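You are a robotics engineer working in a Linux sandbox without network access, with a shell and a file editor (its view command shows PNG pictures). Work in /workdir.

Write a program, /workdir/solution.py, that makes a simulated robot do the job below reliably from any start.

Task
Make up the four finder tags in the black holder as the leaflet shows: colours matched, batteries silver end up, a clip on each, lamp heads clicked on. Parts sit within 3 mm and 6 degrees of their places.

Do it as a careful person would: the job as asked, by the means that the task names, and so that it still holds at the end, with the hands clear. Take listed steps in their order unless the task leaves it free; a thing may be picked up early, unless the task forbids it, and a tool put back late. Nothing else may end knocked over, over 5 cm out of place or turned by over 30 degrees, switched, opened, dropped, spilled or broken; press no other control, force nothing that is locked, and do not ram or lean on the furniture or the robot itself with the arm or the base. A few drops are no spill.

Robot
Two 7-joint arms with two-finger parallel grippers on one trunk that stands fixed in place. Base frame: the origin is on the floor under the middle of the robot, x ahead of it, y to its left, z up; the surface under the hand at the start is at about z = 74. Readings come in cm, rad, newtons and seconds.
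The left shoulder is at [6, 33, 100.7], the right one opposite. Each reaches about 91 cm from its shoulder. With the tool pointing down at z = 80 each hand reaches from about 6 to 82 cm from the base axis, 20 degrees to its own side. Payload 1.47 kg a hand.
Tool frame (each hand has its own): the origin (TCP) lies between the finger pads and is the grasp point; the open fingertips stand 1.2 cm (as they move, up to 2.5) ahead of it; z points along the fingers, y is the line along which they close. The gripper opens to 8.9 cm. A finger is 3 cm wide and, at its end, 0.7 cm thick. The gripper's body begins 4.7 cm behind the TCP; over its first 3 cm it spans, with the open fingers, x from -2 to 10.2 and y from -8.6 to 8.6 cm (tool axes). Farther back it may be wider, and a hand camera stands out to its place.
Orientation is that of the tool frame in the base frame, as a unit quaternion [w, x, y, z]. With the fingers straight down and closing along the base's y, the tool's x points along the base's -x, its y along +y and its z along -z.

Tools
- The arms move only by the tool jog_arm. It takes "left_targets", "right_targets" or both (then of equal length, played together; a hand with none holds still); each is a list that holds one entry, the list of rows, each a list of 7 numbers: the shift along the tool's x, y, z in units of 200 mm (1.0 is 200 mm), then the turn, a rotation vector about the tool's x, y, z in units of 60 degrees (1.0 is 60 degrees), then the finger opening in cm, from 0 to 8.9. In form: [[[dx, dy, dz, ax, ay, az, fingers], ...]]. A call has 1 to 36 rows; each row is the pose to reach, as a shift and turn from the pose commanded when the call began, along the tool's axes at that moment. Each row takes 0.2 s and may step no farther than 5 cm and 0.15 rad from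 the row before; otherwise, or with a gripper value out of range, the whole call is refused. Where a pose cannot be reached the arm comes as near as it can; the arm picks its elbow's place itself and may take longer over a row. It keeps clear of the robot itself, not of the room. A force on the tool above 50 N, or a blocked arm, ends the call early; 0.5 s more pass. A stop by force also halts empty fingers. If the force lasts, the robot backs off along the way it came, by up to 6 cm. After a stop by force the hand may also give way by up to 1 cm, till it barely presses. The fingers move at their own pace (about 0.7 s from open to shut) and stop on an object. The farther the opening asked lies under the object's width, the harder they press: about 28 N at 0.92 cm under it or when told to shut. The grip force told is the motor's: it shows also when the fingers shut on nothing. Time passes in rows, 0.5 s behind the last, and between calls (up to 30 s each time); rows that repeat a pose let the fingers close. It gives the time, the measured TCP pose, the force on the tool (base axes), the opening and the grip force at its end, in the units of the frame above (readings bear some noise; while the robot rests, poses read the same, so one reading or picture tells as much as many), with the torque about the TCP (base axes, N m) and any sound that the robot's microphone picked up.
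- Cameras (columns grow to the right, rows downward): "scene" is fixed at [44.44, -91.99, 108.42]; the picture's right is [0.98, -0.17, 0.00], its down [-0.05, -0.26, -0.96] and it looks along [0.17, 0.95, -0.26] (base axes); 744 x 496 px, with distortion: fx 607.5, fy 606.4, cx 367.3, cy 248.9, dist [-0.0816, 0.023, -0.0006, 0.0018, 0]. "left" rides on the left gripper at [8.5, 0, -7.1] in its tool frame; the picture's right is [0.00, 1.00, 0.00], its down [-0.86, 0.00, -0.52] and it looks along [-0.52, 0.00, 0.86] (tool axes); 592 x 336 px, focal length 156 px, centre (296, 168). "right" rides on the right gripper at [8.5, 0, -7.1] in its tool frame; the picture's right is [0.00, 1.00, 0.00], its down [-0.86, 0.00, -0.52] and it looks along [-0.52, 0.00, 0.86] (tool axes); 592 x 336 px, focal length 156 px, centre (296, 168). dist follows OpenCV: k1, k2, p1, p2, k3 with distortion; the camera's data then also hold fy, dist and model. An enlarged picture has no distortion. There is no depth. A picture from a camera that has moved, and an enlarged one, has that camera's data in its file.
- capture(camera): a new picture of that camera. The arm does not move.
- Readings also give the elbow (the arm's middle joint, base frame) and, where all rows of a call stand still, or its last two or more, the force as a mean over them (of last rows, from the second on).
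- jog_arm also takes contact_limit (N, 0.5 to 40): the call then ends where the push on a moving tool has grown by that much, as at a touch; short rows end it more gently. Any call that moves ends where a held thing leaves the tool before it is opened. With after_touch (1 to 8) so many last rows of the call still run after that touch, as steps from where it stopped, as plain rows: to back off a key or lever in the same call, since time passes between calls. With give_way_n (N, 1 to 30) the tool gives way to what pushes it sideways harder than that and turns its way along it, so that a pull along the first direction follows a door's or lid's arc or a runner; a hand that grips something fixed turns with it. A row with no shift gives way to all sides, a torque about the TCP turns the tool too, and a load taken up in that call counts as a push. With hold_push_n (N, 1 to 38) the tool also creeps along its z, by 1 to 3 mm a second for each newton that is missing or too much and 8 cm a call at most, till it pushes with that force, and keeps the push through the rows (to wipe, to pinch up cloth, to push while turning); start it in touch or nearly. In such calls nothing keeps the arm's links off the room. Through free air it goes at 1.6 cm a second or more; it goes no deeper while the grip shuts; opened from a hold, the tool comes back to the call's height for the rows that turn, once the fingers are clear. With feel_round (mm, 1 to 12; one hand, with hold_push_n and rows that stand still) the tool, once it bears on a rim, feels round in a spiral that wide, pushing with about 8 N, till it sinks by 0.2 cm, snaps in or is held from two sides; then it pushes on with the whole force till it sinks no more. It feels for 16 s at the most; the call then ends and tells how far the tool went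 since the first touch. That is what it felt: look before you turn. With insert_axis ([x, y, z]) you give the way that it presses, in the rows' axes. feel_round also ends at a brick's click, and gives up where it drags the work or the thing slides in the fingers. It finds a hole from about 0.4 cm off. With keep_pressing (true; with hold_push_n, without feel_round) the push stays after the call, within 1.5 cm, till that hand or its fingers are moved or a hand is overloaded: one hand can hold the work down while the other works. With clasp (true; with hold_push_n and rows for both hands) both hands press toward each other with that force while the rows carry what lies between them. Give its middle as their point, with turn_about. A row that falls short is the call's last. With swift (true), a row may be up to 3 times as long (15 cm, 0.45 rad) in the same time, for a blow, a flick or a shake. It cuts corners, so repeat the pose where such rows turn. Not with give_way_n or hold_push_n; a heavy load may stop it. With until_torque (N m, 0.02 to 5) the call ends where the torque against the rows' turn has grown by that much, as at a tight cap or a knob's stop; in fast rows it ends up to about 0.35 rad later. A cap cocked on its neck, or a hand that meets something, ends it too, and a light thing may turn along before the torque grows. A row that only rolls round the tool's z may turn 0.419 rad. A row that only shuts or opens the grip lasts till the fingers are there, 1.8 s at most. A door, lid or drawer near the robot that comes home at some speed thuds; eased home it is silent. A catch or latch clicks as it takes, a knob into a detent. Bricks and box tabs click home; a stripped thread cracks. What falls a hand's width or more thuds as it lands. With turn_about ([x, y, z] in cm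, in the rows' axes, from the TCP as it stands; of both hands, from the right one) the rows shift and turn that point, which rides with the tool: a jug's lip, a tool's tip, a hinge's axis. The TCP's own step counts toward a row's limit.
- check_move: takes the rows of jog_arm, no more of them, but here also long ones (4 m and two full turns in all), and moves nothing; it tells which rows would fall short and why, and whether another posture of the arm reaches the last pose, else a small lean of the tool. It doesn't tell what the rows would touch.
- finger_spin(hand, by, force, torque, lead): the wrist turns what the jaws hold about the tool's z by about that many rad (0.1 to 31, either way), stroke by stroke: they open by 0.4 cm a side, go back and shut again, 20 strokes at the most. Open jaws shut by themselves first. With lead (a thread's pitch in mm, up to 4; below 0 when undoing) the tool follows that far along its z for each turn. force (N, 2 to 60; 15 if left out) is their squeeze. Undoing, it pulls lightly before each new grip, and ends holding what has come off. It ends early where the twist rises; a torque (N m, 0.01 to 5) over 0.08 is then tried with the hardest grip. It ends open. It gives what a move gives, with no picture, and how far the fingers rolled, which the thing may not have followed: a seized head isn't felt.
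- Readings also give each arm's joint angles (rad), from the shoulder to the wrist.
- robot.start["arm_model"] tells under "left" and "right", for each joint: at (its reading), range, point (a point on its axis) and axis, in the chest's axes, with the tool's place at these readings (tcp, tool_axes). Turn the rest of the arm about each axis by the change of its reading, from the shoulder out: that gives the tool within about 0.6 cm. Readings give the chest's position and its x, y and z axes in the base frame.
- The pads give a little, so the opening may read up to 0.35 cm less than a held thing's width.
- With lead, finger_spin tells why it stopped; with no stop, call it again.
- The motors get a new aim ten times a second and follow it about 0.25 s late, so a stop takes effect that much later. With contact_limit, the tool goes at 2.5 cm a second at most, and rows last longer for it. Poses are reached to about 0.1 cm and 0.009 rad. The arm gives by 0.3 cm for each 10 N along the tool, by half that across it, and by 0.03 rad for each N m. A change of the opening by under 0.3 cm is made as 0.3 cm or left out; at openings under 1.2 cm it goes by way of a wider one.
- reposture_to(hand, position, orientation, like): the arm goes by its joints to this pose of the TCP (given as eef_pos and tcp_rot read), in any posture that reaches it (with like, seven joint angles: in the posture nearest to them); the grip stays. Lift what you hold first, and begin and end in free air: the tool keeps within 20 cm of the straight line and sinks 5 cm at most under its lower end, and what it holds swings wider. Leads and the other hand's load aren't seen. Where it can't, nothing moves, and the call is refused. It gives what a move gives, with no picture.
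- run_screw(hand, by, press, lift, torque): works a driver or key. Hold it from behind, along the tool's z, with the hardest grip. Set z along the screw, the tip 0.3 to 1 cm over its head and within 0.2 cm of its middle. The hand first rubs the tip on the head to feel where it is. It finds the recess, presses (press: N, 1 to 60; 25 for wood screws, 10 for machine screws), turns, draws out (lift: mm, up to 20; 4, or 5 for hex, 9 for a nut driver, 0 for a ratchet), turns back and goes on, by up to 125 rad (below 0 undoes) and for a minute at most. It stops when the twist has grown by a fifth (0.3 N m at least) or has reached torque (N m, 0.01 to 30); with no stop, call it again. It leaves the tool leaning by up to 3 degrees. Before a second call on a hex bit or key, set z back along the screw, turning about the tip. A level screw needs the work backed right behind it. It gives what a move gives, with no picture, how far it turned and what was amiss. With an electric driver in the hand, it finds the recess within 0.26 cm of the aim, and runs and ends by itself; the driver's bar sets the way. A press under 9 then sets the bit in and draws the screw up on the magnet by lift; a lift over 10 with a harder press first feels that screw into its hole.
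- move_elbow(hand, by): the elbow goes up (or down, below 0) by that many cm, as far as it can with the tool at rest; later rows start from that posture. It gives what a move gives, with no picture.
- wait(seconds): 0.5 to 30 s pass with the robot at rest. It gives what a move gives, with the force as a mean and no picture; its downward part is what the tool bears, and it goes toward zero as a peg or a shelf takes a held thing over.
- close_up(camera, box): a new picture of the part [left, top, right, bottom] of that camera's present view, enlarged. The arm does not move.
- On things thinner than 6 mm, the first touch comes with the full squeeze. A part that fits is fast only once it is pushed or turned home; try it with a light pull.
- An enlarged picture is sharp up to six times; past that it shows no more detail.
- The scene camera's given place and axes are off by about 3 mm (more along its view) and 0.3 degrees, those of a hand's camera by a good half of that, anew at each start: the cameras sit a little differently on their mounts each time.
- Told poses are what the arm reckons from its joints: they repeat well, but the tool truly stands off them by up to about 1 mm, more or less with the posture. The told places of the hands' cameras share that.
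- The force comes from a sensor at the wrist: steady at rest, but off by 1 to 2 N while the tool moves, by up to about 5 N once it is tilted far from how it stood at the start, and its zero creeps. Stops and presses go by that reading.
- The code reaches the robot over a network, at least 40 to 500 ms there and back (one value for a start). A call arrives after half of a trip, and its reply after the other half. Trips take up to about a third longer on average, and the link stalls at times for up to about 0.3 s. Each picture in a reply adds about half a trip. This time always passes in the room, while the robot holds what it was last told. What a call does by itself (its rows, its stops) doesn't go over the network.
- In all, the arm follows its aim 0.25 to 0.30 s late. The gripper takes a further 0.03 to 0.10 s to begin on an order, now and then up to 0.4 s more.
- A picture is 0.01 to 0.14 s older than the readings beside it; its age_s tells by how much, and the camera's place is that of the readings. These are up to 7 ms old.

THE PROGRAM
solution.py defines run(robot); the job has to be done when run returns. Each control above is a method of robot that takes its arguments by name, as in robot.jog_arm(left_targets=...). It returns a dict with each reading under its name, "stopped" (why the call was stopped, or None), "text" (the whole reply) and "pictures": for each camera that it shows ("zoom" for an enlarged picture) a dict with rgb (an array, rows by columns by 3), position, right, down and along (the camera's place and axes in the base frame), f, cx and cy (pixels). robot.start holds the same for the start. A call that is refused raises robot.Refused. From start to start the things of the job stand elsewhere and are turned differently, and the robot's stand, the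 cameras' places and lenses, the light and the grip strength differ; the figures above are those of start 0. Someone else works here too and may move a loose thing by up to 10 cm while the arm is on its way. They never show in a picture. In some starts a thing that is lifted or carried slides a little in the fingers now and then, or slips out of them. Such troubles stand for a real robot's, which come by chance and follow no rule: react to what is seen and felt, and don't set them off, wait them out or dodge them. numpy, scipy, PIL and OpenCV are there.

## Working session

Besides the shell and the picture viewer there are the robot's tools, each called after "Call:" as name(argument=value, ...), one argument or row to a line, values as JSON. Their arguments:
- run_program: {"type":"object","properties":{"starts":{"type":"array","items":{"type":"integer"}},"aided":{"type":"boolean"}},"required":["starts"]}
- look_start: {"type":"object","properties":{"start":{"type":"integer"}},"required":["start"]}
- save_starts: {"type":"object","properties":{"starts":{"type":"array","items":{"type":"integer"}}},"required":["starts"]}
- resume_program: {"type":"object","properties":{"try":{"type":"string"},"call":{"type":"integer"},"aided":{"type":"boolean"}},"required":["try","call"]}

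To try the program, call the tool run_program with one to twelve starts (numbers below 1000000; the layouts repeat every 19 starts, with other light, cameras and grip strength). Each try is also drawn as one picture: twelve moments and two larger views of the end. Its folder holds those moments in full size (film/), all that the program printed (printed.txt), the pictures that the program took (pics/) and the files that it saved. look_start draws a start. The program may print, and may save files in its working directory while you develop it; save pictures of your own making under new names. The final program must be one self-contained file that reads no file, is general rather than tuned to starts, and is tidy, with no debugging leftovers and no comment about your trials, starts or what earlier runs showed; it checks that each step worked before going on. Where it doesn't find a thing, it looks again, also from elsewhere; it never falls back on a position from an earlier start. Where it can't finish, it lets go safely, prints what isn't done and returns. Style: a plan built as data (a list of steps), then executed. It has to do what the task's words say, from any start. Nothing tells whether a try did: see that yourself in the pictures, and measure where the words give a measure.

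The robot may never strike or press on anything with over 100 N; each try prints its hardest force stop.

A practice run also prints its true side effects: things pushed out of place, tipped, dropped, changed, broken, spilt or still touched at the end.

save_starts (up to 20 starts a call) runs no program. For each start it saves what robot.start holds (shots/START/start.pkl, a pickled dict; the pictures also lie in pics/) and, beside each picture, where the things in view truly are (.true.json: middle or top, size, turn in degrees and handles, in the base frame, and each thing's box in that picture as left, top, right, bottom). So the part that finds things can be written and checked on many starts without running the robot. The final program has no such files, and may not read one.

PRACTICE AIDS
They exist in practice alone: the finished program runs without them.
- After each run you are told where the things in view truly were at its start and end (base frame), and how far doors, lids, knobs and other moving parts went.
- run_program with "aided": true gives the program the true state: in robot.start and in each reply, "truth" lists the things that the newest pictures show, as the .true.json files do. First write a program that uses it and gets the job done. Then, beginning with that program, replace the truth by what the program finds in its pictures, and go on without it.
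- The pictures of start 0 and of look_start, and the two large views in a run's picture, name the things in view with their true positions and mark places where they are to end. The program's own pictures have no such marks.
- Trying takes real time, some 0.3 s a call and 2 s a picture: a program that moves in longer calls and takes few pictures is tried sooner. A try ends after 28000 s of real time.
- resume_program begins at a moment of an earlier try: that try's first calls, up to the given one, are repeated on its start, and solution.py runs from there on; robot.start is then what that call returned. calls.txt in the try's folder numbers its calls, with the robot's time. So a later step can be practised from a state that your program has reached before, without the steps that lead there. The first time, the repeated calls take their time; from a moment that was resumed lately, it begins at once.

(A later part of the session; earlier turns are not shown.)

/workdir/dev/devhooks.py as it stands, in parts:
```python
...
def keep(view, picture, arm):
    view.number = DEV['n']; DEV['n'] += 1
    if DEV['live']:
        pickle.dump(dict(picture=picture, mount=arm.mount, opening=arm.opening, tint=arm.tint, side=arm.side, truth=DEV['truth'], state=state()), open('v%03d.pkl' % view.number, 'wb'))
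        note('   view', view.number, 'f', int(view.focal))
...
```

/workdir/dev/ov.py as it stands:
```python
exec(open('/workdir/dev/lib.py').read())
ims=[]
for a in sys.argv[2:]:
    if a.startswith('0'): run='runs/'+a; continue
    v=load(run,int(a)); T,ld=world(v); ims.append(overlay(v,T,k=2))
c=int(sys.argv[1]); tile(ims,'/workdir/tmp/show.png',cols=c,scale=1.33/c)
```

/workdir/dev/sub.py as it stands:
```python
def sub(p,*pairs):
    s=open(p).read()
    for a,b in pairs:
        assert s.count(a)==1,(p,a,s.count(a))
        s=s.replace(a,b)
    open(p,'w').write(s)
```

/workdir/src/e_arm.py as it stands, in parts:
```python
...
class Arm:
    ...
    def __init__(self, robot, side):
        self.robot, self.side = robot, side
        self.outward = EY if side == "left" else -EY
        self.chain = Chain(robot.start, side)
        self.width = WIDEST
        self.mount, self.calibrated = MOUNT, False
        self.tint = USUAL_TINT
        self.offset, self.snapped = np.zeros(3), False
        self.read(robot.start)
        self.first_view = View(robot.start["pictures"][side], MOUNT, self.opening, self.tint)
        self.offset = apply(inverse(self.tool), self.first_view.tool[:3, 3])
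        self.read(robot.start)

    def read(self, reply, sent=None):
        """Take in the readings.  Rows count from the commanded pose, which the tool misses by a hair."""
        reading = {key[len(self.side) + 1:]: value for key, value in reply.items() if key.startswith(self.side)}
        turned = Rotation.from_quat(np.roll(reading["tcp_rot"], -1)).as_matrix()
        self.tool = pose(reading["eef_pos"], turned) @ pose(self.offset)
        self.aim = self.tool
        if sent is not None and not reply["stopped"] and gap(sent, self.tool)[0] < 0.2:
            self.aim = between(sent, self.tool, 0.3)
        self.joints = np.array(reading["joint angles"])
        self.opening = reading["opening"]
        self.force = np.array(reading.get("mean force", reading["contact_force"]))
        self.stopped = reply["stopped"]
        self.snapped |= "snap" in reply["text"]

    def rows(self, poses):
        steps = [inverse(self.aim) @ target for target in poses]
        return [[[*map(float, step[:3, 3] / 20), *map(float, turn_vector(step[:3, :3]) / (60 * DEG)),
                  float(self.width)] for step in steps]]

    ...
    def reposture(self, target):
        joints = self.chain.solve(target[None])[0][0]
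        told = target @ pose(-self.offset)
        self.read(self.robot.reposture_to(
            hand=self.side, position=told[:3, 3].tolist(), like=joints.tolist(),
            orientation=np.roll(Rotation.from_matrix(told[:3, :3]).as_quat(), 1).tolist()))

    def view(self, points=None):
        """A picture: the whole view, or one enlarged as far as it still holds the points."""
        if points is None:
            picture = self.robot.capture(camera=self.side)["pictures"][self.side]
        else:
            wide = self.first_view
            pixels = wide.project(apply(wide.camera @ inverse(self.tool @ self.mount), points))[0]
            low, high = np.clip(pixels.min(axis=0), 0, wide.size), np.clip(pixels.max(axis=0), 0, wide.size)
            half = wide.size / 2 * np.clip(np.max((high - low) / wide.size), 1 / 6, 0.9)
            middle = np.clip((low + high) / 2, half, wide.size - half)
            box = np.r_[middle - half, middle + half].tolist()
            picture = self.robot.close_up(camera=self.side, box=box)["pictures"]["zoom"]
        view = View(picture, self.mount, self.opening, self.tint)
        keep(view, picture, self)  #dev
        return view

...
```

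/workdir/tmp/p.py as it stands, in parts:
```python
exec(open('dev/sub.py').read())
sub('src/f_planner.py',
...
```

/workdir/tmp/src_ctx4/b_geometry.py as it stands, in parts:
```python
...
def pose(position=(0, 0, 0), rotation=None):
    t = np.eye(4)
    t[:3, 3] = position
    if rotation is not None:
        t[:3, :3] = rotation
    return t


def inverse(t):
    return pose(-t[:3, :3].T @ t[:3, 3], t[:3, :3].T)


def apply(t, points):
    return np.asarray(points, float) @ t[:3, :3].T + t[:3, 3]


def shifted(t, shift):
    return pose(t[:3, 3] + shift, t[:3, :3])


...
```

```bash
cd /workdir && cat dev/sub.py && rm -rf tmp/src_ctx5 && cp -r src tmp/src_ctx5 && python - <<'E'
exec(open('dev/sub.py').read())
sub('src/e_arm.py',
('''        self.offset = apply(inverse(self.tool), self.first_view.tool[:3, 3])
        self.read(robot.start)
''','''        self.agree_with(self.first_view, 1.0)
'''),
('''        self.tool = pose(reading["eef_pos"], turned) @ pose(self.offset)
''','''        self.tool = pose(self.offset + reading["eef_pos"], turned)
'''),
('''    def rows(self, poses):
''','''    def agree_with(self, view, share):
        """The readings and the camera's data place the tool a little apart; the camera's place counts."""
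        shift = share * (view.tool - self.tool)[:3, 3]
        self.offset, self.tool, self.aim = self.offset + shift, shifted(self.tool, shift), shifted(self.aim, shift)

    def rows(self, poses):
'''),
('''        told = target @ pose(-self.offset)
''','''        told = shifted(target, -self.offset)
'''),
('''        keep(view, picture, self)  #dev
''','''        self.agree_with(view, 0.6)
        keep(view, picture, self)  #dev
'''))
E
python build.py dev; grep -n 'offset' src/e_arm.py dev/devhooks.py
```

```text
def sub(p,*pairs):
    s=open(p).read()
    for a,b in pairs:
        assert s.count(a)==1,(p,a,s.count(a))
        s=s.replace(a,b)
    open(p,'w').write(s)
dev 2387 lines
src/e_arm.py:75:        self.offset, self.snapped = np.zeros(3), False
src/e_arm.py:84:        self.tool = pose(self.offset + reading["eef_pos"], turned)
src/e_arm.py:97:        self.offset, self.tool, self.aim = self.offset + shift, shifted(self.tool, shift), shifted(self.aim, shift)
src/e_arm.py:157:        told = shifted(target, -self.offset)
```

Call:
run_program(
  starts=[73,35,40,41,42,43,44,45,46,47,49,50],
  aided=true,
)

```text
start 73: the program ran to its end; ended at 780 s after 454 calls; force stops 0; side effects: none; picture: runs/022_start73/film.png
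truly, at the start (base frame, cm): tag barrel middle [38.5, 14.0, 77.2], turned 71.0 degrees; battery middle [46.1, 23.3, 76.7], turned -90.0 degrees; parcel clip middle [42.5, 19.4, 74.4], turned 3.0 degrees; tag barrel middle [54.3, 25.5, 77.2], turned 119.0 degrees; battery middle [46.1, 18.1, 76.7], turned -90.0 degrees; parcel clip middle [39.1, -16.7, 74.4], turned -60.0 degrees; tag barrel middle [49.1, 10.4, 77.2], turned -80.0 degrees; battery middle [46.1, 12.9, 76.7], turned -90.0 degrees; parcel clip middle [36.1, -7.8, 74.4], turned -61.0 degrees; tag barrel middle [49.6, 3.3, 77.2], turned -10.0 degrees; battery middle [46.1, 7.7, 76.7], turned -90.0 degrees; parcel clip middle [32.0, -23.5, 74.4], turned -83.0 degrees; lamp head middle [50.8, 18.3, 75.3], turned 29.0 degrees; lamp head middle [61.1, -22.2, 75.3], turned -60.0 degrees; lamp head middle [55.0, -18.4, 75.3], turned 103.0 degrees; lamp head middle [40.0, 3.7, 75.3], turned -100.0 degrees
truly, at the end (base frame, cm): tag barrel middle [57.1, 10.3, 77.8], turned 72.0 degrees; parcel clip middle [57.0, -8.3, 78.7], turned -91.0 degrees; tag barrel middle [57.2, 4.1, 77.8], turned 119.0 degrees; parcel clip middle [57.0, 4.1, 78.7], turned -91.0 degrees; tag barrel middle [57.1, -2.1, 77.8], turned -80.0 degrees; parcel clip middle [57.0, 10.3, 78.7], turned -89.0 degrees; tag barrel middle [57.2, -8.3, 77.8], turned -9.0 degrees; parcel clip middle [57.0, -2.1, 78.7], turned -88.0 degrees; lamp head middle [57.1, 10.3, 82.5], turned -120.0 degrees; lamp head middle [57.2, 4.2, 82.6], turned 165.0 degrees; lamp head middle [57.1, -2.1, 82.5], turned -75.0 degrees; lamp head middle [57.1, -8.3, 82.6], turned -151.0 degrees; steel roller middle [50.7, -45.0, 76.4], turned 0.0 degrees; tag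 leaflet middle [73.6, 6.9, 87.3], turned -88.0 degrees; brake roller middle [56.5, -45.0, 76.4], turned 0.0 degrees; green plug middle [37.7, 38.6, 74.5], turned -180.0 degrees
All four tags are made up.

start 35: the program ran to its end; ended at 685 s after 458 calls; force stops 0; side effects: none; picture: runs/022_start35/film.png
truly, at the start (base frame, cm): tag barrel middle [38.5, 14.0, 77.2], turned 71.0 degrees; battery middle [46.1, 23.3, 76.7], turned -90.0 degrees; parcel clip middle [42.5, 19.4, 74.4], turned 3.0 degrees; tag barrel middle [54.3, 25.5, 77.2], turned 119.0 degrees; battery middle [46.1, 18.1, 76.7], turned -90.0 degrees; parcel clip middle [39.1, -16.8, 74.4], turned -60.0 degrees; tag barrel middle [49.1, 10.4, 77.2], turned -81.0 degrees; battery middle [46.1, 12.9, 76.7], turned -90.0 degrees; parcel clip middle [36.1, -7.8, 74.4], turned -61.0 degrees; tag barrel middle [49.6, 3.3, 77.2], turned -10.0 degrees; battery middle [46.1, 7.7, 76.7], turned -90.0 degrees; parcel clip middle [32.0, -23.5, 74.4], turned -83.0 degrees; lamp head middle [50.9, 18.2, 75.3], turned 29.0 degrees; lamp head middle [61.1, -22.2, 75.3], turned -60.0 degrees; lamp head middle [55.0, -18.4, 75.3], turned 103.0 degrees; lamp head middle [40.0, 3.7, 75.3], turned -100.0 degrees
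truly, at the end (base frame, cm): tag barrel middle [57.1, 10.3, 77.8], turned 72.0 degrees; parcel clip middle [57.0, -8.3, 78.7], turned -91.0 degrees; tag barrel middle [57.1, 4.1, 77.8], turned 119.0 degrees; parcel clip middle [57.0, 4.1, 78.7], turned -89.0 degrees; tag barrel middle [57.2, -2.1, 77.8], turned -80.0 degrees; parcel clip middle [57.0, 10.4, 78.7], turned -90.0 degrees; tag barrel middle [57.2, -8.3, 77.8], turned -9.0 degrees; parcel clip middle [57.1, -2.1, 78.7], turned -90.0 degrees; lamp head middle [57.1, 10.3, 82.5], turned 76.0 degrees; lamp head middle [57.1, 4.1, 82.5], turned 165.0 degrees; lamp head middle [57.2, -2.1, 82.5], turned -75.0 degrees; lamp head middle [57.2, -8.3, 82.6], turned -150.0 degrees; steel roller middle [50.7, -45.0, 76.4], turned 0.0 degrees; tag leaflet middle [73.7, 6.9, 87.3], turned -88.0 degrees; brake roller middle [56.5, -45.0, 76.4], turned 0.0 degrees; green plug middle [37.7, 38.6, 74.5], turned 180.0 degrees
All four tags are made up.

start 40: the program ran to its end; ended at 902 s after 575 calls; force stops 0; side effects: none; picture: runs/022_start40/film.png
truly, at the start (base frame, cm): tag barrel middle [53.7, 1.5, 77.2], turned 35.0 degrees; battery middle [51.1, 23.3, 76.7], turned -90.0 degrees; parcel clip middle [42.9, 21.4, 74.4], turned 20.0 degrees; tag barrel middle [48.2, 31.8, 77.2], turned -41.0 degrees; battery middle [51.1, 18.1, 76.7], turned -90.0 degrees; parcel clip middle [62.4, 17.9, 74.4], turned -31.0 degrees; tag barrel middle [67.0, -21.6, 77.2], turned -87.0 degrees; battery middle [51.1, 12.9, 76.7], turned -90.0 degrees; parcel clip middle [36.1, -20.1, 74.4], turned 100.0 degrees; tag barrel middle [57.8, 23.0, 77.2], turned 132.0 degrees; battery middle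 [51.1, 7.7, 76.7], turned -90.0 degrees; parcel clip middle [56.8, -26.3, 74.4], turned -132.0 degrees; lamp head middle [42.5, -24.0, 75.3], turned 60.0 degrees; lamp head middle [54.7, 6.5, 75.2], turned -31.0 degrees; lamp head middle [44.9, 2.4, 75.3], turned 114.0 degrees; lamp head middle [37.3, -11.7, 75.3], turned 108.0 degrees
truly, at the end (base frame, cm): tag barrel middle [62.1, 10.3, 77.8], turned 36.0 degrees; parcel clip middle [62.0, 4.1, 78.7], turned -90.0 degrees; tag barrel middle [62.1, 4.1, 77.8], turned -41.0 degrees; parcel clip middle [61.9, 10.3, 78.7], turned -89.0 degrees; tag barrel middle [62.1, -2.1, 77.8], turned 138.0 degrees; parcel clip middle [62.0, -8.3, 78.7], turned -89.0 degrees; tag barrel middle [62.1, -8.3, 77.8], turned 146.0 degrees; parcel clip middle [62.0, -2.0, 78.7], turned -91.0 degrees; lamp head middle [62.1, 10.3, 82.5], turned -163.0 degrees; lamp head middle [62.1, 4.1, 82.5], turned 154.0 degrees; lamp head middle [62.1, -2.1, 82.5], turned -76.0 degrees; lamp head middle [62.1, -8.3, 82.5], turned -75.0 degrees; white plug middle [38.6, 48.0, 74.5], turned -180.0 degrees; yellow plug middle [46.8, 52.7, 74.6], turned -180.0 degrees; green plug middle [42.7, 38.6, 74.5], turned -180.0 degrees; purple plug middle [50.9, 40.9, 74.5], turned -180.0 degrees
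the right arm was stopped: stopped in row 6 (right hand): the held thing left the tool; the commande; trying again
the green barrel can't be fitted as it is held; trying again
All four tags are made up.

start 41: the program ran to its end; ended at 812 s after 504 calls; force stops 0; side effects: none; picture: runs/022_start41/film.png
truly, at the start (base frame, cm): tag barrel middle [35.2, 11.3, 77.2], turned 30.0 degrees; battery middle [46.1, 8.3, 76.7], turned -90.0 degrees; parcel clip middle [63.1, -36.9, 74.4], turned -89.0 degrees; tag barrel middle [48.0, -15.4, 77.2], turned 164.0 degrees; battery middle [46.1, 3.1, 76.7], turned -90.0 degrees; parcel clip middle [49.0, -35.7, 74.6], turned -49.0 degrees; tag barrel middle [44.8, -10.6, 77.2], turned 37.0 degrees; battery middle [46.1, -2.1, 76.7], turned -90.0 degrees; parcel clip middle [33.5, -13.1, 74.4], turned -2.0 degrees; tag barrel middle [35.2, -4.8, 77.2], turned -169.0 degrees; battery middle [46.1, -7.3, 76.7], turned -90.0 degrees; parcel clip middle [62.0, -29.5, 74.4], turned 63.0 degrees; lamp head middle [34.5, -30.9, 75.3], turned 0.0 degrees; lamp head middle [35.3, -39.3, 75.3], turned 127.0 degrees; lamp head middle [37.9, -20.7, 75.3], turned 114.0 degrees; lamp head middle [43.4, -40.2, 75.3], turned 81.0 degrees
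truly, at the end (base frame, cm): tag barrel middle [57.1, -4.7, 77.8], turned 31.0 degrees; parcel clip middle [57.0, -17.1, 78.7], turned -89.0 degrees; tag barrel middle [57.1, -10.9, 77.8], turned 163.0 degrees; parcel clip middle [57.0, -23.3, 78.7], turned -90.0 degrees; tag barrel middle [57.1, -17.1, 77.8], turned 52.0 degrees; parcel clip middle [57.0, -10.9, 78.7], turned -89.0 degrees; tag barrel middle [57.1, -23.3, 77.8], turned 161.0 degrees; parcel clip middle [57.0, -4.6, 78.7], turned -91.0 degrees; lamp head middle [57.1, -4.7, 82.5], turned 120.0 degrees; lamp head middle [57.1, -10.9, 82.5], turned -151.0 degrees; lamp head middle [57.1, -17.1, 82.5], turned -3.0 degrees; lamp head middle [57.1, -23.3, 82.5], turned 119.0 degrees; tag leaflet middle [79.9, -13.1, 87.3], turned -84.0 degrees; white plug middle [33.6, 33.0, 74.5], turned -180.0 degrees; yellow plug middle [41.8, 37.7, 74.6], turned -180.0 degrees; red plug middle [50.0, 36.8, 74.6], turned -180.0 degrees
the right arm was stopped: stopped in row 5 (right hand): the held thing left the tool; the commande; trying again
All four tags are made up.

start 42: the program ran to its end; ended at 801 s after 503 calls; force stops 0; side effects: none; picture: runs/022_start42/film.png
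truly, at the start (base frame, cm): tag barrel middle [65.6, 17.2, 77.2], turned 119.0 degrees; battery middle [51.1, 18.3, 76.7], turned -90.0 degrees; parcel clip middle [56.8, 12.4, 74.4], turned 82.0 degrees; tag barrel middle [44.9, -6.7, 77.2], turned 152.0 degrees; battery middle [51.1, 13.1, 76.7], turned -90.0 degrees; parcel clip middle [69.0, -19.3, 74.4], turned -43.0 degrees; tag barrel middle [47.5, -13.3, 77.2], turned -163.0 degrees; battery middle [51.1, 7.9, 76.7], turned -90.0 degrees; parcel clip middle [50.4, -3.5, 74.4], turned 21.0 degrees; tag barrel middle [43.9, 1.2, 77.2], turned -12.0 degrees; battery middle [51.1, 2.7, 76.7], turned -90.0 degrees; parcel clip middle [65.3, -26.7, 74.4], turned -89.0 degrees; lamp head middle [38.8, -13.0, 75.3], turned -89.0 degrees; lamp head middle [40.6, -26.0, 75.3], turned 161.0 degrees; lamp head middle [47.1, -26.4, 75.3], turned -112.0 degrees; lamp head middle [46.4, -19.4, 75.3], turned -133.0 degrees
truly, at the end (base frame, cm): tag barrel middle [62.1, 5.3, 77.8], turned 119.0 degrees; battery middle [62.1, -13.3, 79.6], turned -109.0 degrees; parcel clip middle [62.0, 5.3, 78.7], turned -89.0 degrees; tag barrel middle [62.1, -0.9, 77.8], turned 158.0 degrees; battery middle [62.2, -7.1, 79.6], turned -82.0 degrees; parcel clip middle [62.0, -7.1, 78.7], turned -91.0 degrees; tag barrel middle [62.1, -7.1, 77.8], turned -159.0 degrees; battery middle [62.1, -0.9, 79.6], turned -77.0 degrees; parcel clip middle [62.0, -0.9, 78.7], turned -89.0 degrees; tag barrel middle [62.1, -13.3, 77.8], turned -13.0 degrees; parcel clip middle [62.0, -13.2, 78.7], turned -90.0 degrees; lamp head middle [62.1, 5.3, 82.5], turned 150.0 degrees; lamp head middle [62.1, -0.9, 82.5], turned -150.0 degrees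; lamp head middle [62.1, -7.1, 82.5], turned -89.0 degrees; lamp head middle [62.1, -13.3, 82.5], turned -139.0 degrees; white plug middle [38.6, 43.0, 74.5], turned -180.0 degrees
the clip has been moved; trying again
the clip has been moved; trying again
All four tags are made up.

start 43: the program ran to its end; ended at 675 s after 458 calls; force stops 0; side effects: none; picture: runs/022_start43/film.png
truly, at the start (base frame, cm): tag barrel middle [40.4, 12.1, 77.2], turned 89.0 degrees; battery middle [46.1, 23.3, 76.7], turned -90.0 degrees; parcel clip middle [43.3, 1.4, 74.4], turned 109.0 degrees; tag barrel middle [35.0, 23.1, 77.2], turned -152.0 degrees; battery middle [46.1, 18.1, 76.7], turned -90.0 degrees; parcel clip middle [36.0, 16.2, 74.4], turned -70.0 degrees; tag barrel middle [38.4, -4.9, 77.2], turned -129.0 degrees; battery middle [46.1, 12.9, 76.7], turned -90.0 degrees; parcel clip middle [59.7, -18.0, 74.4], turned -168.0 degrees; tag barrel middle [32.0, -4.4, 77.2], turned 1.0 degrees; battery middle [46.1, 7.7, 76.7], turned -90.0 degrees; parcel clip middle [32.0, -22.2, 74.4], turned -167.0 degrees; lamp head middle [55.1, -23.8, 75.3], turned -102.0 degrees; lamp head middle [40.0, -25.4, 75.3], turned 125.0 degrees; lamp head middle [34.3, -14.0, 75.3], turned -16.0 degrees; lamp head middle [39.2, -20.0, 75.3], turned -130.0 degrees
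truly, at the end (base frame, cm): tag barrel middle [57.1, 10.3, 77.8], turned 89.0 degrees; battery middle [57.1, -8.3, 79.6], turned -101.0 degrees; parcel clip middle [57.0, 10.2, 78.7], turned -89.0 degrees; tag barrel middle [57.1, 4.1, 77.8], turned -152.0 degrees; battery middle [57.1, -2.0, 79.6], turned -89.0 degrees; parcel clip middle [57.0, -2.1, 78.7], turned -91.0 degrees; tag barrel middle [57.1, -2.1, 77.8], turned -129.0 degrees; battery middle [57.1, 10.3, 79.6], turned -103.0 degrees; parcel clip middle [57.0, 4.1, 78.7], turned -90.0 degrees; tag barrel middle [57.1, -8.3, 77.8], turned 2.0 degrees; battery middle [57.1, 4.1, 79.6], turned -105.0 degrees; parcel clip middle [57.0, -8.4, 78.7], turned -89.0 degrees; lamp head middle [55.1, -23.8, 75.3], turned -102.0 degrees; lamp head middle [57.1, 4.1, 82.6], turned 150.0 degrees; lamp head middle [16.5, -5.3, 5.8], turned 72.0 degrees; lamp head middle [39.2, -20.0, 75.3], turned -130.0 degrees
the right arm was stopped: stopped in row 6 (right hand): the held thing left the tool; the commande; trying again
no lamp head for the green tag is to be seen
Not done: lamp head of the red tag, lamp head of the green tag, lamp head of the blue tag
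cut by the dev guard

start 44: the program ran to its end; ended at 934 s after 472 calls; force stops 0; side effects: none; picture: runs/022_start44/film.png
truly, at the start (base frame, cm): tag barrel middle [31.9, 27.8, 77.2], turned 158.0 degrees; battery middle [46.1, 18.3, 76.7], turned -90.0 degrees; parcel clip middle [42.5, -4.5, 74.4], turned 100.0 degrees; tag barrel middle [51.1, 3.6, 77.2], turned 143.0 degrees; battery middle [46.1, 13.1, 76.7], turned -90.0 degrees; parcel clip middle [31.6, -11.9, 74.4], turned 15.0 degrees; tag barrel middle [51.1, 13.9, 77.2], turned -82.0 degrees; battery middle [46.1, 7.9, 76.7], turned -90.0 degrees; parcel clip middle [32.5, -20.8, 74.4], turned 118.0 degrees; tag barrel middle [32.9, 14.8, 77.2], turned -175.0 degrees; battery middle [46.1, 2.7, 76.7], turned -90.0 degrees; parcel clip middle [35.1, 5.4, 74.4], turned 58.0 degrees; lamp head middle [52.1, -5.2, 75.3], turned -96.0 degrees; lamp head middle [37.6, -7.6, 75.3], turned -106.0 degrees; lamp head middle [50.2, -18.5, 75.3], turned 65.0 degrees; lamp head middle [39.9, -18.0, 75.3], turned 87.0 degrees
truly, at the end (base frame, cm): tag barrel middle [57.1, 5.3, 77.8], turned 158.0 degrees; parcel clip middle [57.0, 5.3, 78.7], turned -91.0 degrees; tag barrel middle [57.2, -0.9, 77.8], turned 144.0 degrees; parcel clip middle [57.0, -7.1, 78.7], turned -89.0 degrees; tag barrel middle [57.2, -7.1, 77.8], turned -82.0 degrees; parcel clip middle [57.0, -13.3, 78.7], turned -89.0 degrees; tag barrel middle [57.1, -13.3, 77.8], turned -175.0 degrees; parcel clip middle [57.0, -0.8, 78.7], turned -90.0 degrees; lamp head middle [57.1, 5.3, 82.5], turned -179.0 degrees; lamp head middle [57.2, -0.9, 82.5], turned 89.0 degrees; lamp head middle [57.1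, -7.1, 82.6], turned -165.0 degrees; lamp head middle [57.1, -13.3, 82.5], turned -151.0 degrees; tag leaflet middle [74.7, -6.2, 87.3], turned -83.0 degrees; brake roller middle [56.5, -50.0, 76.4], turned 0.0 degrees
All four tags are made up.

start 45: the program ran to its end; ended at 809 s after 523 calls; force stops 0; side effects: none; picture: runs/022_start45/film.png
truly, at the start (base frame, cm): tag barrel middle [55.4, 16.6, 77.2], turned 89.0 degrees; battery middle [61.1, 28.3, 76.7], turned -90.0 degrees; parcel clip middle [79.8, -14.4, 74.4], turned -91.0 degrees; tag barrel middle [52.3, 22.6, 77.2], turned 73.0 degrees; battery middle [61.1, 23.1, 76.7], turned -90.0 degrees; parcel clip middle [54.5, -11.5, 74.4], turned -43.0 degrees; tag barrel middle [47.3, -11.9, 77.2], turned -54.0 degrees; battery middle [61.1, 17.9, 76.7], turned -90.0 degrees; parcel clip middle [47.8, 13.4, 74.4], turned 145.0 degrees; tag barrel middle [54.1, -6.1, 77.2], turned 119.0 degrees; battery middle [61.1, 12.7, 76.7], turned -90.0 degrees; parcel clip middle [66.9, -2.3, 74.4], turned -14.0 degrees; lamp head middle [47.7, -21.2, 75.3], turned -166.0 degrees; lamp head middle [77.0, -19.6, 75.3], turned 10.0 degrees; lamp head middle [66.4, 4.5, 75.3], turned -82.0 degrees; lamp head middle [55.7, 1.3, 75.3], turned -116.0 degrees
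truly, at the end (base frame, cm): tag barrel middle [72.1, 15.3, 77.8], turned 89.0 degrees; parcel clip middle [72.0, -3.3, 78.7], turned -90.0 degrees; tag barrel middle [72.1, 9.1, 77.8], turned 68.0 degrees; parcel clip middle [72.0, 2.9, 78.7], turned -89.0 degrees; tag barrel middle [72.1, 2.9, 77.8], turned -54.0 degrees; parcel clip middle [71.9, 9.1, 78.7], turned -90.0 degrees; tag barrel middle [72.1, -3.3, 77.8], turned 119.0 degrees; parcel clip middle [72.0, 15.3, 78.7], turned -91.0 degrees; lamp head middle [72.1, 15.3, 82.5], turned -151.0 degrees; lamp head middle [72.1, 9.1, 82.5], turned 153.0 degrees; lamp head middle [72.1, 2.9, 82.5], turned -176.0 degrees; lamp head middle [72.1, -3.3, 82.6], turned -151.0 degrees; tag leaflet middle [88.8, 13.1, 87.3], turned -93.0 degrees; green plug middle [52.7, 43.6, 74.5], turned -180.0 degrees
All four tags are made up.

start 46: the program ran to its end; ended at 900 s after 499 calls; force stops 0; side effects: none; picture: runs/022_start46/film.png
truly, at the start (base frame, cm): tag barrel middle [65.5, 23.0, 77.2], turned -23.0 degrees; battery middle [51.1, 18.3, 76.7], turned -90.0 degrees; parcel clip middle [61.1, 16.3, 74.4], turned 153.0 degrees; tag barrel middle [48.8, -5.4, 77.2], turned 175.0 degrees; battery middle [51.1, 13.1, 76.7], turned -90.0 degrees; parcel clip middle [41.7, -20.8, 74.4], turned 136.0 degrees; tag barrel middle [56.2, 8.7, 77.2], turned -77.0 degrees; battery middle [51.1, 7.9, 76.7], turned -90.0 degrees; parcel clip middle [41.6, 2.7, 74.4], turned 177.0 degrees; tag barrel middle [40.7, 12.0, 77.2], turned -153.0 degrees; battery middle [51.1, 2.7, 76.7], turned -90.0 degrees; parcel clip middle [51.8, -32.2, 74.4], turned -40.0 degrees; lamp head middle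 [57.5, -16.0, 75.3], turned 49.0 degrees; lamp head middle [58.3, -32.6, 75.3], turned 98.0 degrees; lamp head middle [42.9, -30.6, 75.3], turned 129.0 degrees; lamp head middle [64.2, -29.6, 75.3], turned -53.0 degrees
truly, at the end (base frame, cm): tag barrel middle [62.1, 5.3, 77.8], turned -24.0 degrees; parcel clip middle [62.0, 5.3, 78.7], turned -89.0 degrees; tag barrel middle [62.1, -0.9, 77.8], turned 175.0 degrees; parcel clip middle [62.0, -7.1, 78.7], turned -89.0 degrees; tag barrel middle [62.1, -7.1, 77.8], turned -77.0 degrees; parcel clip middle [62.0, -0.9, 78.7], turned -92.0 degrees; tag barrel middle [62.1, -13.3, 77.8], turned 176.0 degrees; parcel clip middle [62.0, -13.3, 78.7], turned -89.0 degrees; lamp head middle [62.1, 5.2, 82.6], turned 121.0 degrees; lamp head middle [62.1, -0.9, 82.5], turned 150.0 degrees; lamp head middle [62.1, -7.1, 82.5], turned -89.0 degrees; lamp head middle [62.1, -13.3, 82.5], turned -95.0 degrees; white plug middle [38.6, 43.0, 74.5], turned -180.0 degrees; yellow plug middle [46.8, 47.7, 74.6], turned -180.0 degrees; green plug middle [42.7, 33.6, 74.5], turned -180.0 degrees; red plug middle [55.0, 46.8, 74.6], turned -180.0 degrees
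the yellow lamp head has been moved; trying again
All four tags are made up.

start 47: the program ran to its end; ended at 655 s after 333 calls; force stops 0; side effects: none; picture: runs/022_start47/film.png
truly, at the start (base frame, cm): tag barrel middle [49.7, 4.5, 77.2], turned 86.0 degrees; battery middle [51.1, 23.3, 76.7], turned -90.0 degrees; parcel clip middle [56.2, 13.4, 74.4], turned 102.0 degrees; tag barrel middle [67.8, 18.0, 77.2], turned -160.0 degrees; battery middle [51.1, 18.1, 76.7], turned -90.0 degrees; parcel clip middle [57.8, -11.0, 74.4], turned 24.0 degrees; tag barrel middle [43.9, -9.8, 77.2], turned -88.0 degrees; battery middle [51.1, 12.9, 76.7], turned -90.0 degrees; parcel clip middle [39.6, -1.9, 74.4], turned -46.0 degrees; tag barrel middle [54.8, 32.3, 77.2], turned -29.0 degrees; battery middle [51.1, 7.7, 76.7], turned -90.0 degrees; parcel clip middle [59.0, 8.1, 75.8], turned -42.0 degrees; lamp head middle [42.7, -16.4, 75.3], turned -163.0 degrees; lamp head middle [62.2, -20.2, 75.3], turned -121.0 degrees; lamp head middle [42.9, 11.2, 75.3], turned -158.0 degrees; lamp head middle [55.1, 0.4, 75.3], turned -100.0 degrees
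truly, at the end (base frame, cm): tag barrel middle [62.1, 10.3, 77.8], turned -135.0 degrees; battery middle [62.1, -8.2, 79.6], turned -73.0 degrees; parcel clip middle [56.2, 13.4, 74.4], turned 102.0 degrees; tag barrel middle [62.1, 4.1, 77.8], turned -161.0 degrees; battery middle [62.0, -2.1, 79.6], turned -98.0 degrees; parcel clip middle [41.9, -9.1, 74.4], turned -31.0 degrees; tag barrel middle [62.1, -2.1, 77.8], turned -75.0 degrees; battery middle [62.1, 4.0, 79.6], turned -79.0 degrees; parcel clip middle [39.6, -1.9, 74.4], turned -46.0 degrees; tag barrel middle [62.1, -8.2, 77.8], turned -42.0 degrees; battery middle [62.1, 10.3, 79.6], turned -80.0 degrees; parcel clip middle [61.9, 10.4, 78.7], turned -107.0 degrees; lamp head middle [42.7, -16.4, 75.3], turned -163.0 degrees; lamp head middle [62.2, -20.2, 75.3], turned -121.0 degrees; lamp head middle [42.9, 11.2, 75.3], turned -158.0 degrees; lamp head middle [55.1, 0.4, 75.3], turned -100.0 degrees
the fingers did not close on the clip as they should; trying again
the clip of the red tag can't be set right
Not done: clip of the red tag, lamp head of the red tag, clip of the yellow tag, lamp head of the yellow tag, clip of the green tag, lamp head of the green tag, clip of the blue tag, lamp head of the blue tag
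cut by the dev guard

start 49: the program ran to its end; ended at 849 s after 535 calls; force stops 0; side effects: none; picture: runs/022_start49/film.png
truly, at the start (base frame, cm): tag barrel middle [39.1, 19.5, 77.2], turned -77.0 degrees; battery middle [46.1, 18.3, 76.7], turned -90.0 degrees; parcel clip middle [53.9, -11.8, 75.8], turned -73.0 degrees; tag barrel middle [31.9, -5.8, 77.2], turned -112.0 degrees; battery middle [46.1, 13.1, 76.7], turned -90.0 degrees; parcel clip middle [35.8, -21.4, 74.4], turned 46.0 degrees; tag barrel middle [43.7, 25.1, 77.2], turned -95.0 degrees; battery middle [46.1, 7.9, 76.7], turned -90.0 degrees; parcel clip middle [51.3, 7.4, 74.4], turned -175.0 degrees; tag barrel middle [34.3, 0.6, 77.2], turned 15.0 degrees; battery middle [46.1, 2.7, 76.7], turned -90.0 degrees; parcel clip middle [63.1, -29.9, 74.4], turned -69.0 degrees; lamp head middle [46.2, -31.0, 75.3], turned 65.0 degrees; lamp head middle [41.3, 5.8, 75.3], turned 137.0 degrees; lamp head middle [49.6, -24.4, 75.3], turned -90.0 degrees; lamp head middle [46.1, -4.5, 75.3], turned 170.0 degrees
truly, at the end (base frame, cm): tag barrel middle [57.1, 5.3, 77.8], turned -77.0 degrees; battery middle [57.1, -13.3, 79.6], turned -103.0 degrees; parcel clip middle [57.0, -13.3, 78.7], turned -90.0 degrees; tag barrel middle [57.1, -0.9, 77.8], turned -113.0 degrees; battery middle [57.1, -7.1, 79.6], turned -104.0 degrees; parcel clip middle [57.0, 5.3, 78.7], turned -92.0 degrees; tag barrel middle [57.1, -7.1, 77.8], turned -94.0 degrees; battery middle [57.1, -0.8, 79.6], turned -71.0 degrees; parcel clip middle [57.0, -7.1, 78.7], turned -89.0 degrees; tag barrel middle [57.2, -13.3, 77.8], turned 31.0 degrees; battery middle [57.2,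 5.3, 79.6], turned -81.0 degrees; parcel clip middle [57.0, -0.8, 78.7], turned -89.0 degrees; lamp head middle [57.1, 5.3, 82.5], turned 134.0 degrees; lamp head middle [57.1, -0.9, 82.5], turned 101.0 degrees; lamp head middle [57.1, -7.1, 82.5], turned 153.0 degrees; lamp head middle [57.2, -13.3, 82.5], turned -59.0 degrees
the clip does not lie as it did; trying again
there is no way to take a clip for the blue tag; trying again
All four tags are made up.

start 50: the program ran to its end; ended at 690 s after 455 calls; force stops 0; side effects: none; picture: runs/022_start50/film.png
truly, at the start (base frame, cm): tag barrel middle [42.1, 25.8, 77.2], turned 83.0 degrees; battery middle [46.1, 13.3, 76.7], turned -90.0 degrees; parcel clip middle [49.8, -9.5, 74.4], turned -109.0 degrees; tag barrel middle [41.5, -5.3, 77.2], turned -7.0 degrees; battery middle [46.1, 8.1, 76.7], turned -90.0 degrees; parcel clip middle [39.2, -33.8, 74.4], turned -88.0 degrees; tag barrel middle [50.3, -14.7, 77.2], turned 122.0 degrees; battery middle [46.1, 2.9, 76.7], turned -90.0 degrees; parcel clip middle [51.7, -28.0, 74.4], turned 143.0 degrees; tag barrel middle [41.7, 20.3, 77.2], turned 59.0 degrees; battery middle [46.1, -2.3, 76.7], turned -90.0 degrees; parcel clip middle [58.2, -29.6, 74.4], turned -5.0 degrees; lamp head middle [34.3, -19.6, 75.3], turned -129.0 degrees; lamp head middle [33.6, -25.9, 75.3], turned 93.0 degrees; lamp head middle [34.0, 0.7, 75.3], turned -40.0 degrees; lamp head middle [39.7, -13.5, 75.3], turned 154.0 degrees
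truly, at the end (base frame, cm): tag barrel middle [57.1, 0.3, 77.8], turned 83.0 degrees; battery middle [57.1, -18.4, 79.6], turned -102.0 degrees; parcel clip middle [57.0, 0.3, 78.7], turned -91.0 degrees; tag barrel middle [57.1, -5.9, 77.8], turned -7.0 degrees; parcel clip middle [57.0, -12.1, 78.7], turned -90.0 degrees; tag barrel middle [57.1, -12.1, 77.8], turned 122.0 degrees; parcel clip middle [57.0, -18.3, 78.7], turned -90.0 degrees; tag barrel middle [57.1, -18.3, 77.8], turned 75.0 degrees; parcel clip middle [57.0, -5.9, 78.7], turned -91.0 degrees; lamp head middle [57.1, 0.3, 82.6], turned -149.0 degrees; lamp head middle [57.1, -5.9, 82.6], turned -150.0 degrees; lamp head middle [57.1, -12.1, 82.5], turned -151.0 degrees; lamp head middle [57.1, -18.3, 82.5], turned -164.0 degrees; white plug middle [33.6, 38.0, 74.5], turned -180.0 degrees; yellow plug middle [41.8, 42.7, 74.6], turned -180.0 degrees; red plug middle [50.0, 41.8, 74.6], turned -180.0 degrees
All four tags are made up.
```

```bash
cd /workdir && for r in runs/022_*; do echo -n "$r: "; awk '/^MOVE/{if(n>1)printf "%s %d; ", name, n; name=$2" "$3; n=0} /start error/{n++} END{if(n>1)printf "%s %d", name,n; print ""}' $r/log.txt; done; grep -an 'MOVE\|TROUBLE' runs/022_start43/log.txt | tail -5 | cut -c1-200; awk '/^MOVE green green lamp/{p=1} p' runs/022_start43/log.txt | head -50 | cut -c1-260
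```

```text
runs/022_start35: 
runs/022_start40: 
runs/022_start41: 
runs/022_start42: 
runs/022_start43: 
runs/022_start44: 
runs/022_start45: blue blue 3; 
runs/022_start46: 
runs/022_start47: 
runs/022_start49: blue clip 2; 
runs/022_start50: 
runs/022_start73: 
493:MOVE blue clip left fit 3.474 [32.06 -23.20 76.97]z[-0.002 0.007 -1.000]x[0.237 -0.972 -0.007] lean 42.000 0.900 spin 0.000
550:MOVE yellow yellow lamp head right fit 4.514 [39.31 -24.87 77.21]z[0.116 -0.170 -0.978]x[-0.552 0.808 -0.206] lean 80.000 0.900 spin 0.000
587:MOVE green green lamp head right fit 4.289 [35.18 -14.41 77.07]z[-0.357 0.103 -0.929]x[0.892 -0.258 -0.371] lean 70.000 0.900 spin 0.000
604:TROUBLE the right arm was stopped: stopped in row 6 (right hand): the held thing left the tool; the commanded pose is now the measured one 
720:MOVE blue blue lamp head left fit 3.687 [38.46 -20.69 77.20]z[0.130 0.150 -0.980]x[-0.642 -0.741 -0.198] lean 80.000 0.900 spin 0.000
MOVE green green lamp head right fit 4.289 [35.18 -14.41 77.07]z[-0.357 0.103 -0.929]x[0.892 -0.258 -0.371] lean 70.000 0.900 spin 0.000
   #360 jog r 3  t 530.400 [55.19, 5.1, 93.96] w 3.400 g 0.000 F [-1.7, 2.2, -0.4] q [1.03, 0.64, 0.02, 1.68, -1.45, 1.46, 2.3]  
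   #361 rep r 0  t 533.100 [35.22, -14.31, 98.98] w 3.400 g 0.100 F [0.6, 0.3, 0.5] q [0.46, -0.2, -0.05, 2.17, 0.23, 1.47, 0.64]  
   #362 jog r 6  t 535.000 [35.1, -14.42, 81.55] w 3.400 g 0.100 F [0.4, 0.1, 0.7] q [0.46, 0.07, -0.03, 2.42, 0.3, 0.96, 0.5]  
   view 140 f 156
   view 141 f 665
track green lamp head 0.929 144.212 [0.035 0.095 0.074] 0.632
   #365 jog r 2  t 536.200 [35.29, -14.31, 81.12] w 3.400 g 0.100 F [0.5, 0.5, 0.7] q [0.46, 0.09, -0.03, 2.41, 0.31, 0.97, 0.49]  
   #366 jog r 11 {'contact_limit': 6} t 538.900 [35.24, -14.25, 77.1] w 3.400 g 0.200 F [0.5, 0.4, 0.6] q [0.45, 0.2, -0.01, 2.42, 0.35, 0.85, 0.45]  
   view 142 f 590
track green lamp head 0.906 127.743 [0.024 0.011 0.026] 0.095
   #368 jog r 2  t 540.200 [35.23, -14.27, 77.1] w 2.560 g 25.300 F [0.5, 0.4, 0.8] q [0.45, 0.2, -0.01, 2.42, 0.34, 0.85, 0.44]  
   view 143 f 609
load green lamp head 0.874 129.898 [0.021 -0.004 -0.016] [0.044 0.318 0.217] true-est(tool) [0.007 -0.037 -0.003] tilt 92 vs 92.4
  setting 1.923 18
  stand off [4.993 -5.007 -0.005] 4.236
   #370 jog r 27  t 542.100 [37.91, -13.79, 84.84] w 1.600 g 0.100 F [0.5, -0.3, 0.6] q [0.4, 0.09, -0.04, 2.3, 0.38, 1.1, 0.23] stopped in row 6 (right hand): the held thing left the tool; the commanded pose is now the measured one stopped in row 6 (right han
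TROUBLE the right arm was stopped: stopped in row 6 (right hand): the held thing left the tool; the commanded pose is now the measured one 
   #371 jog r 2  t 543.100 [37.92, -13.78, 84.85] w 1.600 g 0.000 F [0.3, 0.2, 0.7] q [0.4, 0.09, -0.04, 2.3, 0.38, 1.1, 0.24]  heard: thud
   #372 jog r 2  t 544.600 [37.92, -13.78, 84.85] w 3.400 g 0.100 F [0.4, 0.2, 0.5] q [0.4, 0.09, -0.04, 2.3, 0.38, 1.1, 0.24]  
   #373 jog r 3  t 545.800 [37.91, -13.75, 88.89] w 3.400 g 0.000 F [0.6, 0.0, 0.4] q [0.4, 0.01, -0.05, 2.26, 0.35, 1.21, 0.28]  
   #374 jog r 6  t 547.800 [29.03, -20.08, 96.81] w 3.400 g 0.100 F [0.3, 0.6, 0.2] q [0.4, -0.69, 0.07, 2.62, 0.08, 1.27, 0.43]  
   view 144 f 256
   #376 rep r 0  t 549.900 [24.27, -6.03, 101.78] w 3.400 g 0.000 F [-0.3, 0.8, -0.1] q [1.01, -0.59, 0.04, 2.44, -0.11, 1.21, 1.08]  
   #377 jog r 3  t 551.100 [24.41, -6.11, 95.76] w 3.400 g 0.100 F [-0.4, 0.7, 0.2] q [0.99, -0.55, 0.04, 2.6, -0.11, 1.03, 1.09]  
   view 145 f 294
battery rack 0.291 [46.06 5.023 73.94]z[0.000 0.000 1.000]x[0.994 0.112 -0.000]
   #379 jog r 12  t 554.700 [52.78, 24.62, 93.83] w 3.400 g 0.200 F [-1.1, 0.4, 0.3] q [0.91, 0.72, 0.02, 1.24, -0.24, 0.81, 0.54]  
   view 146 f 199
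   #381 jog r 7  t 557.000 [33.51, 27.05, 95.6] w 3.400 g 0.000 F [0.0, 0.6, 0.5] q [1.19, 0.66, -0.0, 1.16, -0.14, 1.28, 1.22]  
   view 147 f 261
   #383 jog r 9  t 559.800 [49.58, 4.02, 95.76] w 3.400 g 0.100 F [-0.3, 0.6, 0.5] q [0.82, 0.27, -0.1, 1.75, -0.08, 1.02, 0.77]  
   view 148 f 263
   #385 jog r 6  t 561.900 [33.57, 4.03, 95.79] w 3.400 g 0.100 F [-0.3, 0.9, 0.5] q [0.95, -0.07, 0.03, 2.17, -0.14, 0.97, 1.06]  
   view 149 f 264
   #387 jog r 7  t 564.200 [33.59, -18.96, 95.77] w 3.400 g 0.100 F [-0.3, 0.5, 0.4] q [0.8, -0.68, -0.26, 2.67, -0.28, 1.04, 0.72]  
   view 150 f 263
   #389 rep r 0  t 566.700 [49.59, -18.94, 100.8] w 3.400 g 0.000 F [-0.8, 0.3, 0.0] q [0.33, -0.16, 0.0, 2.14, -0.05, 1.03, 0.36]  
   #390 jog r 3  t 568.700 [49.67, -18.84, 95.78] w 3.400 g 0.100 F [-0.5, 0.3, 0.5] q [0.33, -0.11, 0.01, 2.23, -0.06, 0.9, 0.37]  
   view 151 f 263
find green lamp head [26.93 10.40 75.20] 0.246
find green lamp head [27.28 39.45 75.20] 0.229
find green lamp head [26.93 15.30 75.20] 0.309
find green lamp head [26.93 6.552 75.20] 0.257
find green lamp head [26.93 1.652 75.20] 0.308
find green lamp head [27.28 41.90 75.20] 0.233
find green lamp head [27.28 44.35 75.20] 0.222
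find green lamp head [27.28 -28.45 75.20] 0.350
   #392 jog r 8  t 575.900 [26.81, -26.97, 91.04] w 3.400 g 0.000 F [0.6, 0.3, 0.5] q [0.29, -0.59, -0.07, 2.7, 0.04, 1.32, 0.22]  
   view 152 f 661
```

```bash
cd /workdir && awk '/^MOVE red clip/{p=1} p' runs/022_start47/log.txt | grep -av '   #' | cut -c1-200 | head -90
```

```text
MOVE red clip left fit 4.972 [58.96 8.225 79.09]z[-0.004 -0.001 -1.000]x[-0.999 -0.041 0.004] lean 0.000 0.900 spin 15.000
   view 90 f 156
   view 91 f 934
track clip 0.744 208.195 [0.093 0.029 0.048] 1.709
   view 92 f 687
track clip 0.651 206.000 [-0.017 -0.012 0.017] 3.815
   view 93 f 713
load clip 0.498 204.000 [-0.092 0.063 -0.041] [0.616 -2.492 0.025] true-est(tool) [0.246 -0.152 -0.080] tilt 3 vs 2.1
  setting 0.294 0
  stand off [0.000 0.000 2.158] 0.741
   view 94 f 674
load clip 0.527 233.777 [-0.044 0.003 0.056] [-0.170 0.096 -0.878] true-est(tool) [0.372 -0.194 -0.065] tilt 2 vs 1.4
   view 95 f 781
base red barrel 0.694 121.650 [0.027 0.024 0.024] [-0.968 0.179]
  setting 0.029 0
   view 96 f 658
load clip 0.546 218.788 [-0.001 0.015 -0.008] [-0.265 -0.276 -1.132] true-est(tool) [0.350 -0.143 -0.077] tilt 1 vs 0.5
base red barrel 0.507 83.211 [0.007 0.006 0.010] [-1.527 0.341]
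  start error (0, 0) [-0.004 -0.018 1.849] 0.117
  short [-0.009 0.026 -0.082]
   view 97 f 799
verify clip 0.725 [0.030 0.054 -0.028] -21.220
   view 98 f 649
   view 99 f 681
verify clip 0.733 [0.016 0.098 -0.040] -49.540
   view 100 f 156
   view 101 f 778
track clip 0.656 158.213 [0.031 -0.008 -0.023] 1.939
   view 102 f 558
track clip 0.601 130.131 [0.006 0.005 -0.055] 2.696
TROUBLE the fingers did not close on the clip as they should 
   view 103 f 718
verify clip 0.748 [-0.061 -0.035 -0.009] 13.136
   view 104 f 651
   view 105 f 684
verify clip 0.694 [-0.078 0.113 -0.034] -47.998
   view 106 f 156
   view 107 f 781
track clip 0.668 159.544 [0.023 -0.017 -0.011] 6.853
   view 108 f 573
track clip 0.583 142.523 [0.003 0.002 -0.025] 3.486
   view 109 f 599
load clip 0.332 127.061 [-0.059 0.064 0.036] [1.419 -0.400 0.839] true-est(tool) [0.309 -0.025 -0.069] tilt 2 vs 1.5
   view 110 f 778
verify clip 0.726 [-0.072 0.073 -0.041] -19.874
   view 111 f 650
   view 112 f 680
verify clip 0.705 [-0.060 0.107 -0.057] -48.314
   view 113 f 156
   view 114 f 783
track clip 0.710 159.392 [0.015 -0.005 0.013] 7.973
   view 115 f 579
track clip 0.668 139.449 [0.026 0.016 -0.065] 3.190
   view 116 f 604
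load clip 0.426 142.480 [0.001 0.108 -0.129] [0.232 0.014 2.046] true-est(tool) [0.117 -0.107 0.026] tilt 1 vs 1.1
   view 117 f 777
verify clip 0.724 [-0.112 0.037 -0.040] 9.500
   view 118 f 647
   view 119 f 684
verify clip 0.744 [-0.111 0.149 -0.063] -48.016
   view 120 f 156
   view 121 f 781
track clip 0.698 151.004 [0.050 -0.007 0.000] 2.518
   view 122 f 560
track clip 0.686 126.184 [-0.026 0.012 -0.044] 2.336
   view 123 f 583
load clip 0.486 127.781 [0.001 0.015 0.013] [-0.202 0.183 0.014] true-est(tool) [0.073 -0.125 -0.114] tilt 0 vs 1.0
   view 124 f 781
verify clip 0.778 [-0.123 0.118 -0.052] -16.701
   view 125 f 651
   view 126 f 683
verify clip 0.817 [-0.175 0.117 -0.023] -15.765
HOPELESS the clip of the red tag can't be set right
MOVE yellow clip left fit 3.573 [40.13 -1.291 76.90]z[-0.010 -0.008 -1.000]x[0.718 0.695 -0.013] lean 42.000 0.900 spin 0.000
real seconds 825.409 cpu 117.583
```

```bash
cd /workdir && grep -a 'inspect\|find clip' runs/022_start47/log.txt | cut -c1-160; python dev/ov.py 3 022_start47 88 89 91 92 94 96 97 98 99
```

```text
find clip [57.75 -10.92 74.28] 0.856
find clip [50.75 40.53 75.47] 0.519
find clip [58.80 7.977 75.47] 0.830
find clip [56.00 13.23 74.28] 0.829
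find clip [39.55 -1.823 74.28] 0.736
find clip [75.25 -17.57 75.47] 0.529
find clip [62.65 34.58 75.15] 0.590
find clip [34.65 -28.42 75.47] 0.369
find clip [75.60 -12.67 75.47] 0.515
find clip [45.85 -30.17 75.47] 0.384
find clip [49.00 -30.17 75.47] 0.377
find clip [75.60 -9.873 75.47] 0.590
find clip [42.35 -30.52 75.47] 0.348
find clip [64.05 -30.52 75.47] 0.327
find clip [58.95 7.979 78.05] 0.000
find clip [61.40 7.979 78.05] 0.000
find clip [58.95 -9.871 76.86] 0.527
inspect clip 0.852 [39.93 -1.474 74.76]z[0.488 0.471 0.735]x[-0.527 -0.511 0.678]
inspect clip 0.798 [58.95 8.220 76.48]z[0.004 0.001 1.000]x[0.955 0.298 -0.004]
inspect clip 0.816 [57.39 -10.43 74.74]z[-0.303 0.611 0.732]x[0.263 -0.685 0.680]
inspect clip 0.786 [42.15 -8.583 74.75]z[0.345 0.583 0.735]x[-0.376 -0.632 0.678]
```

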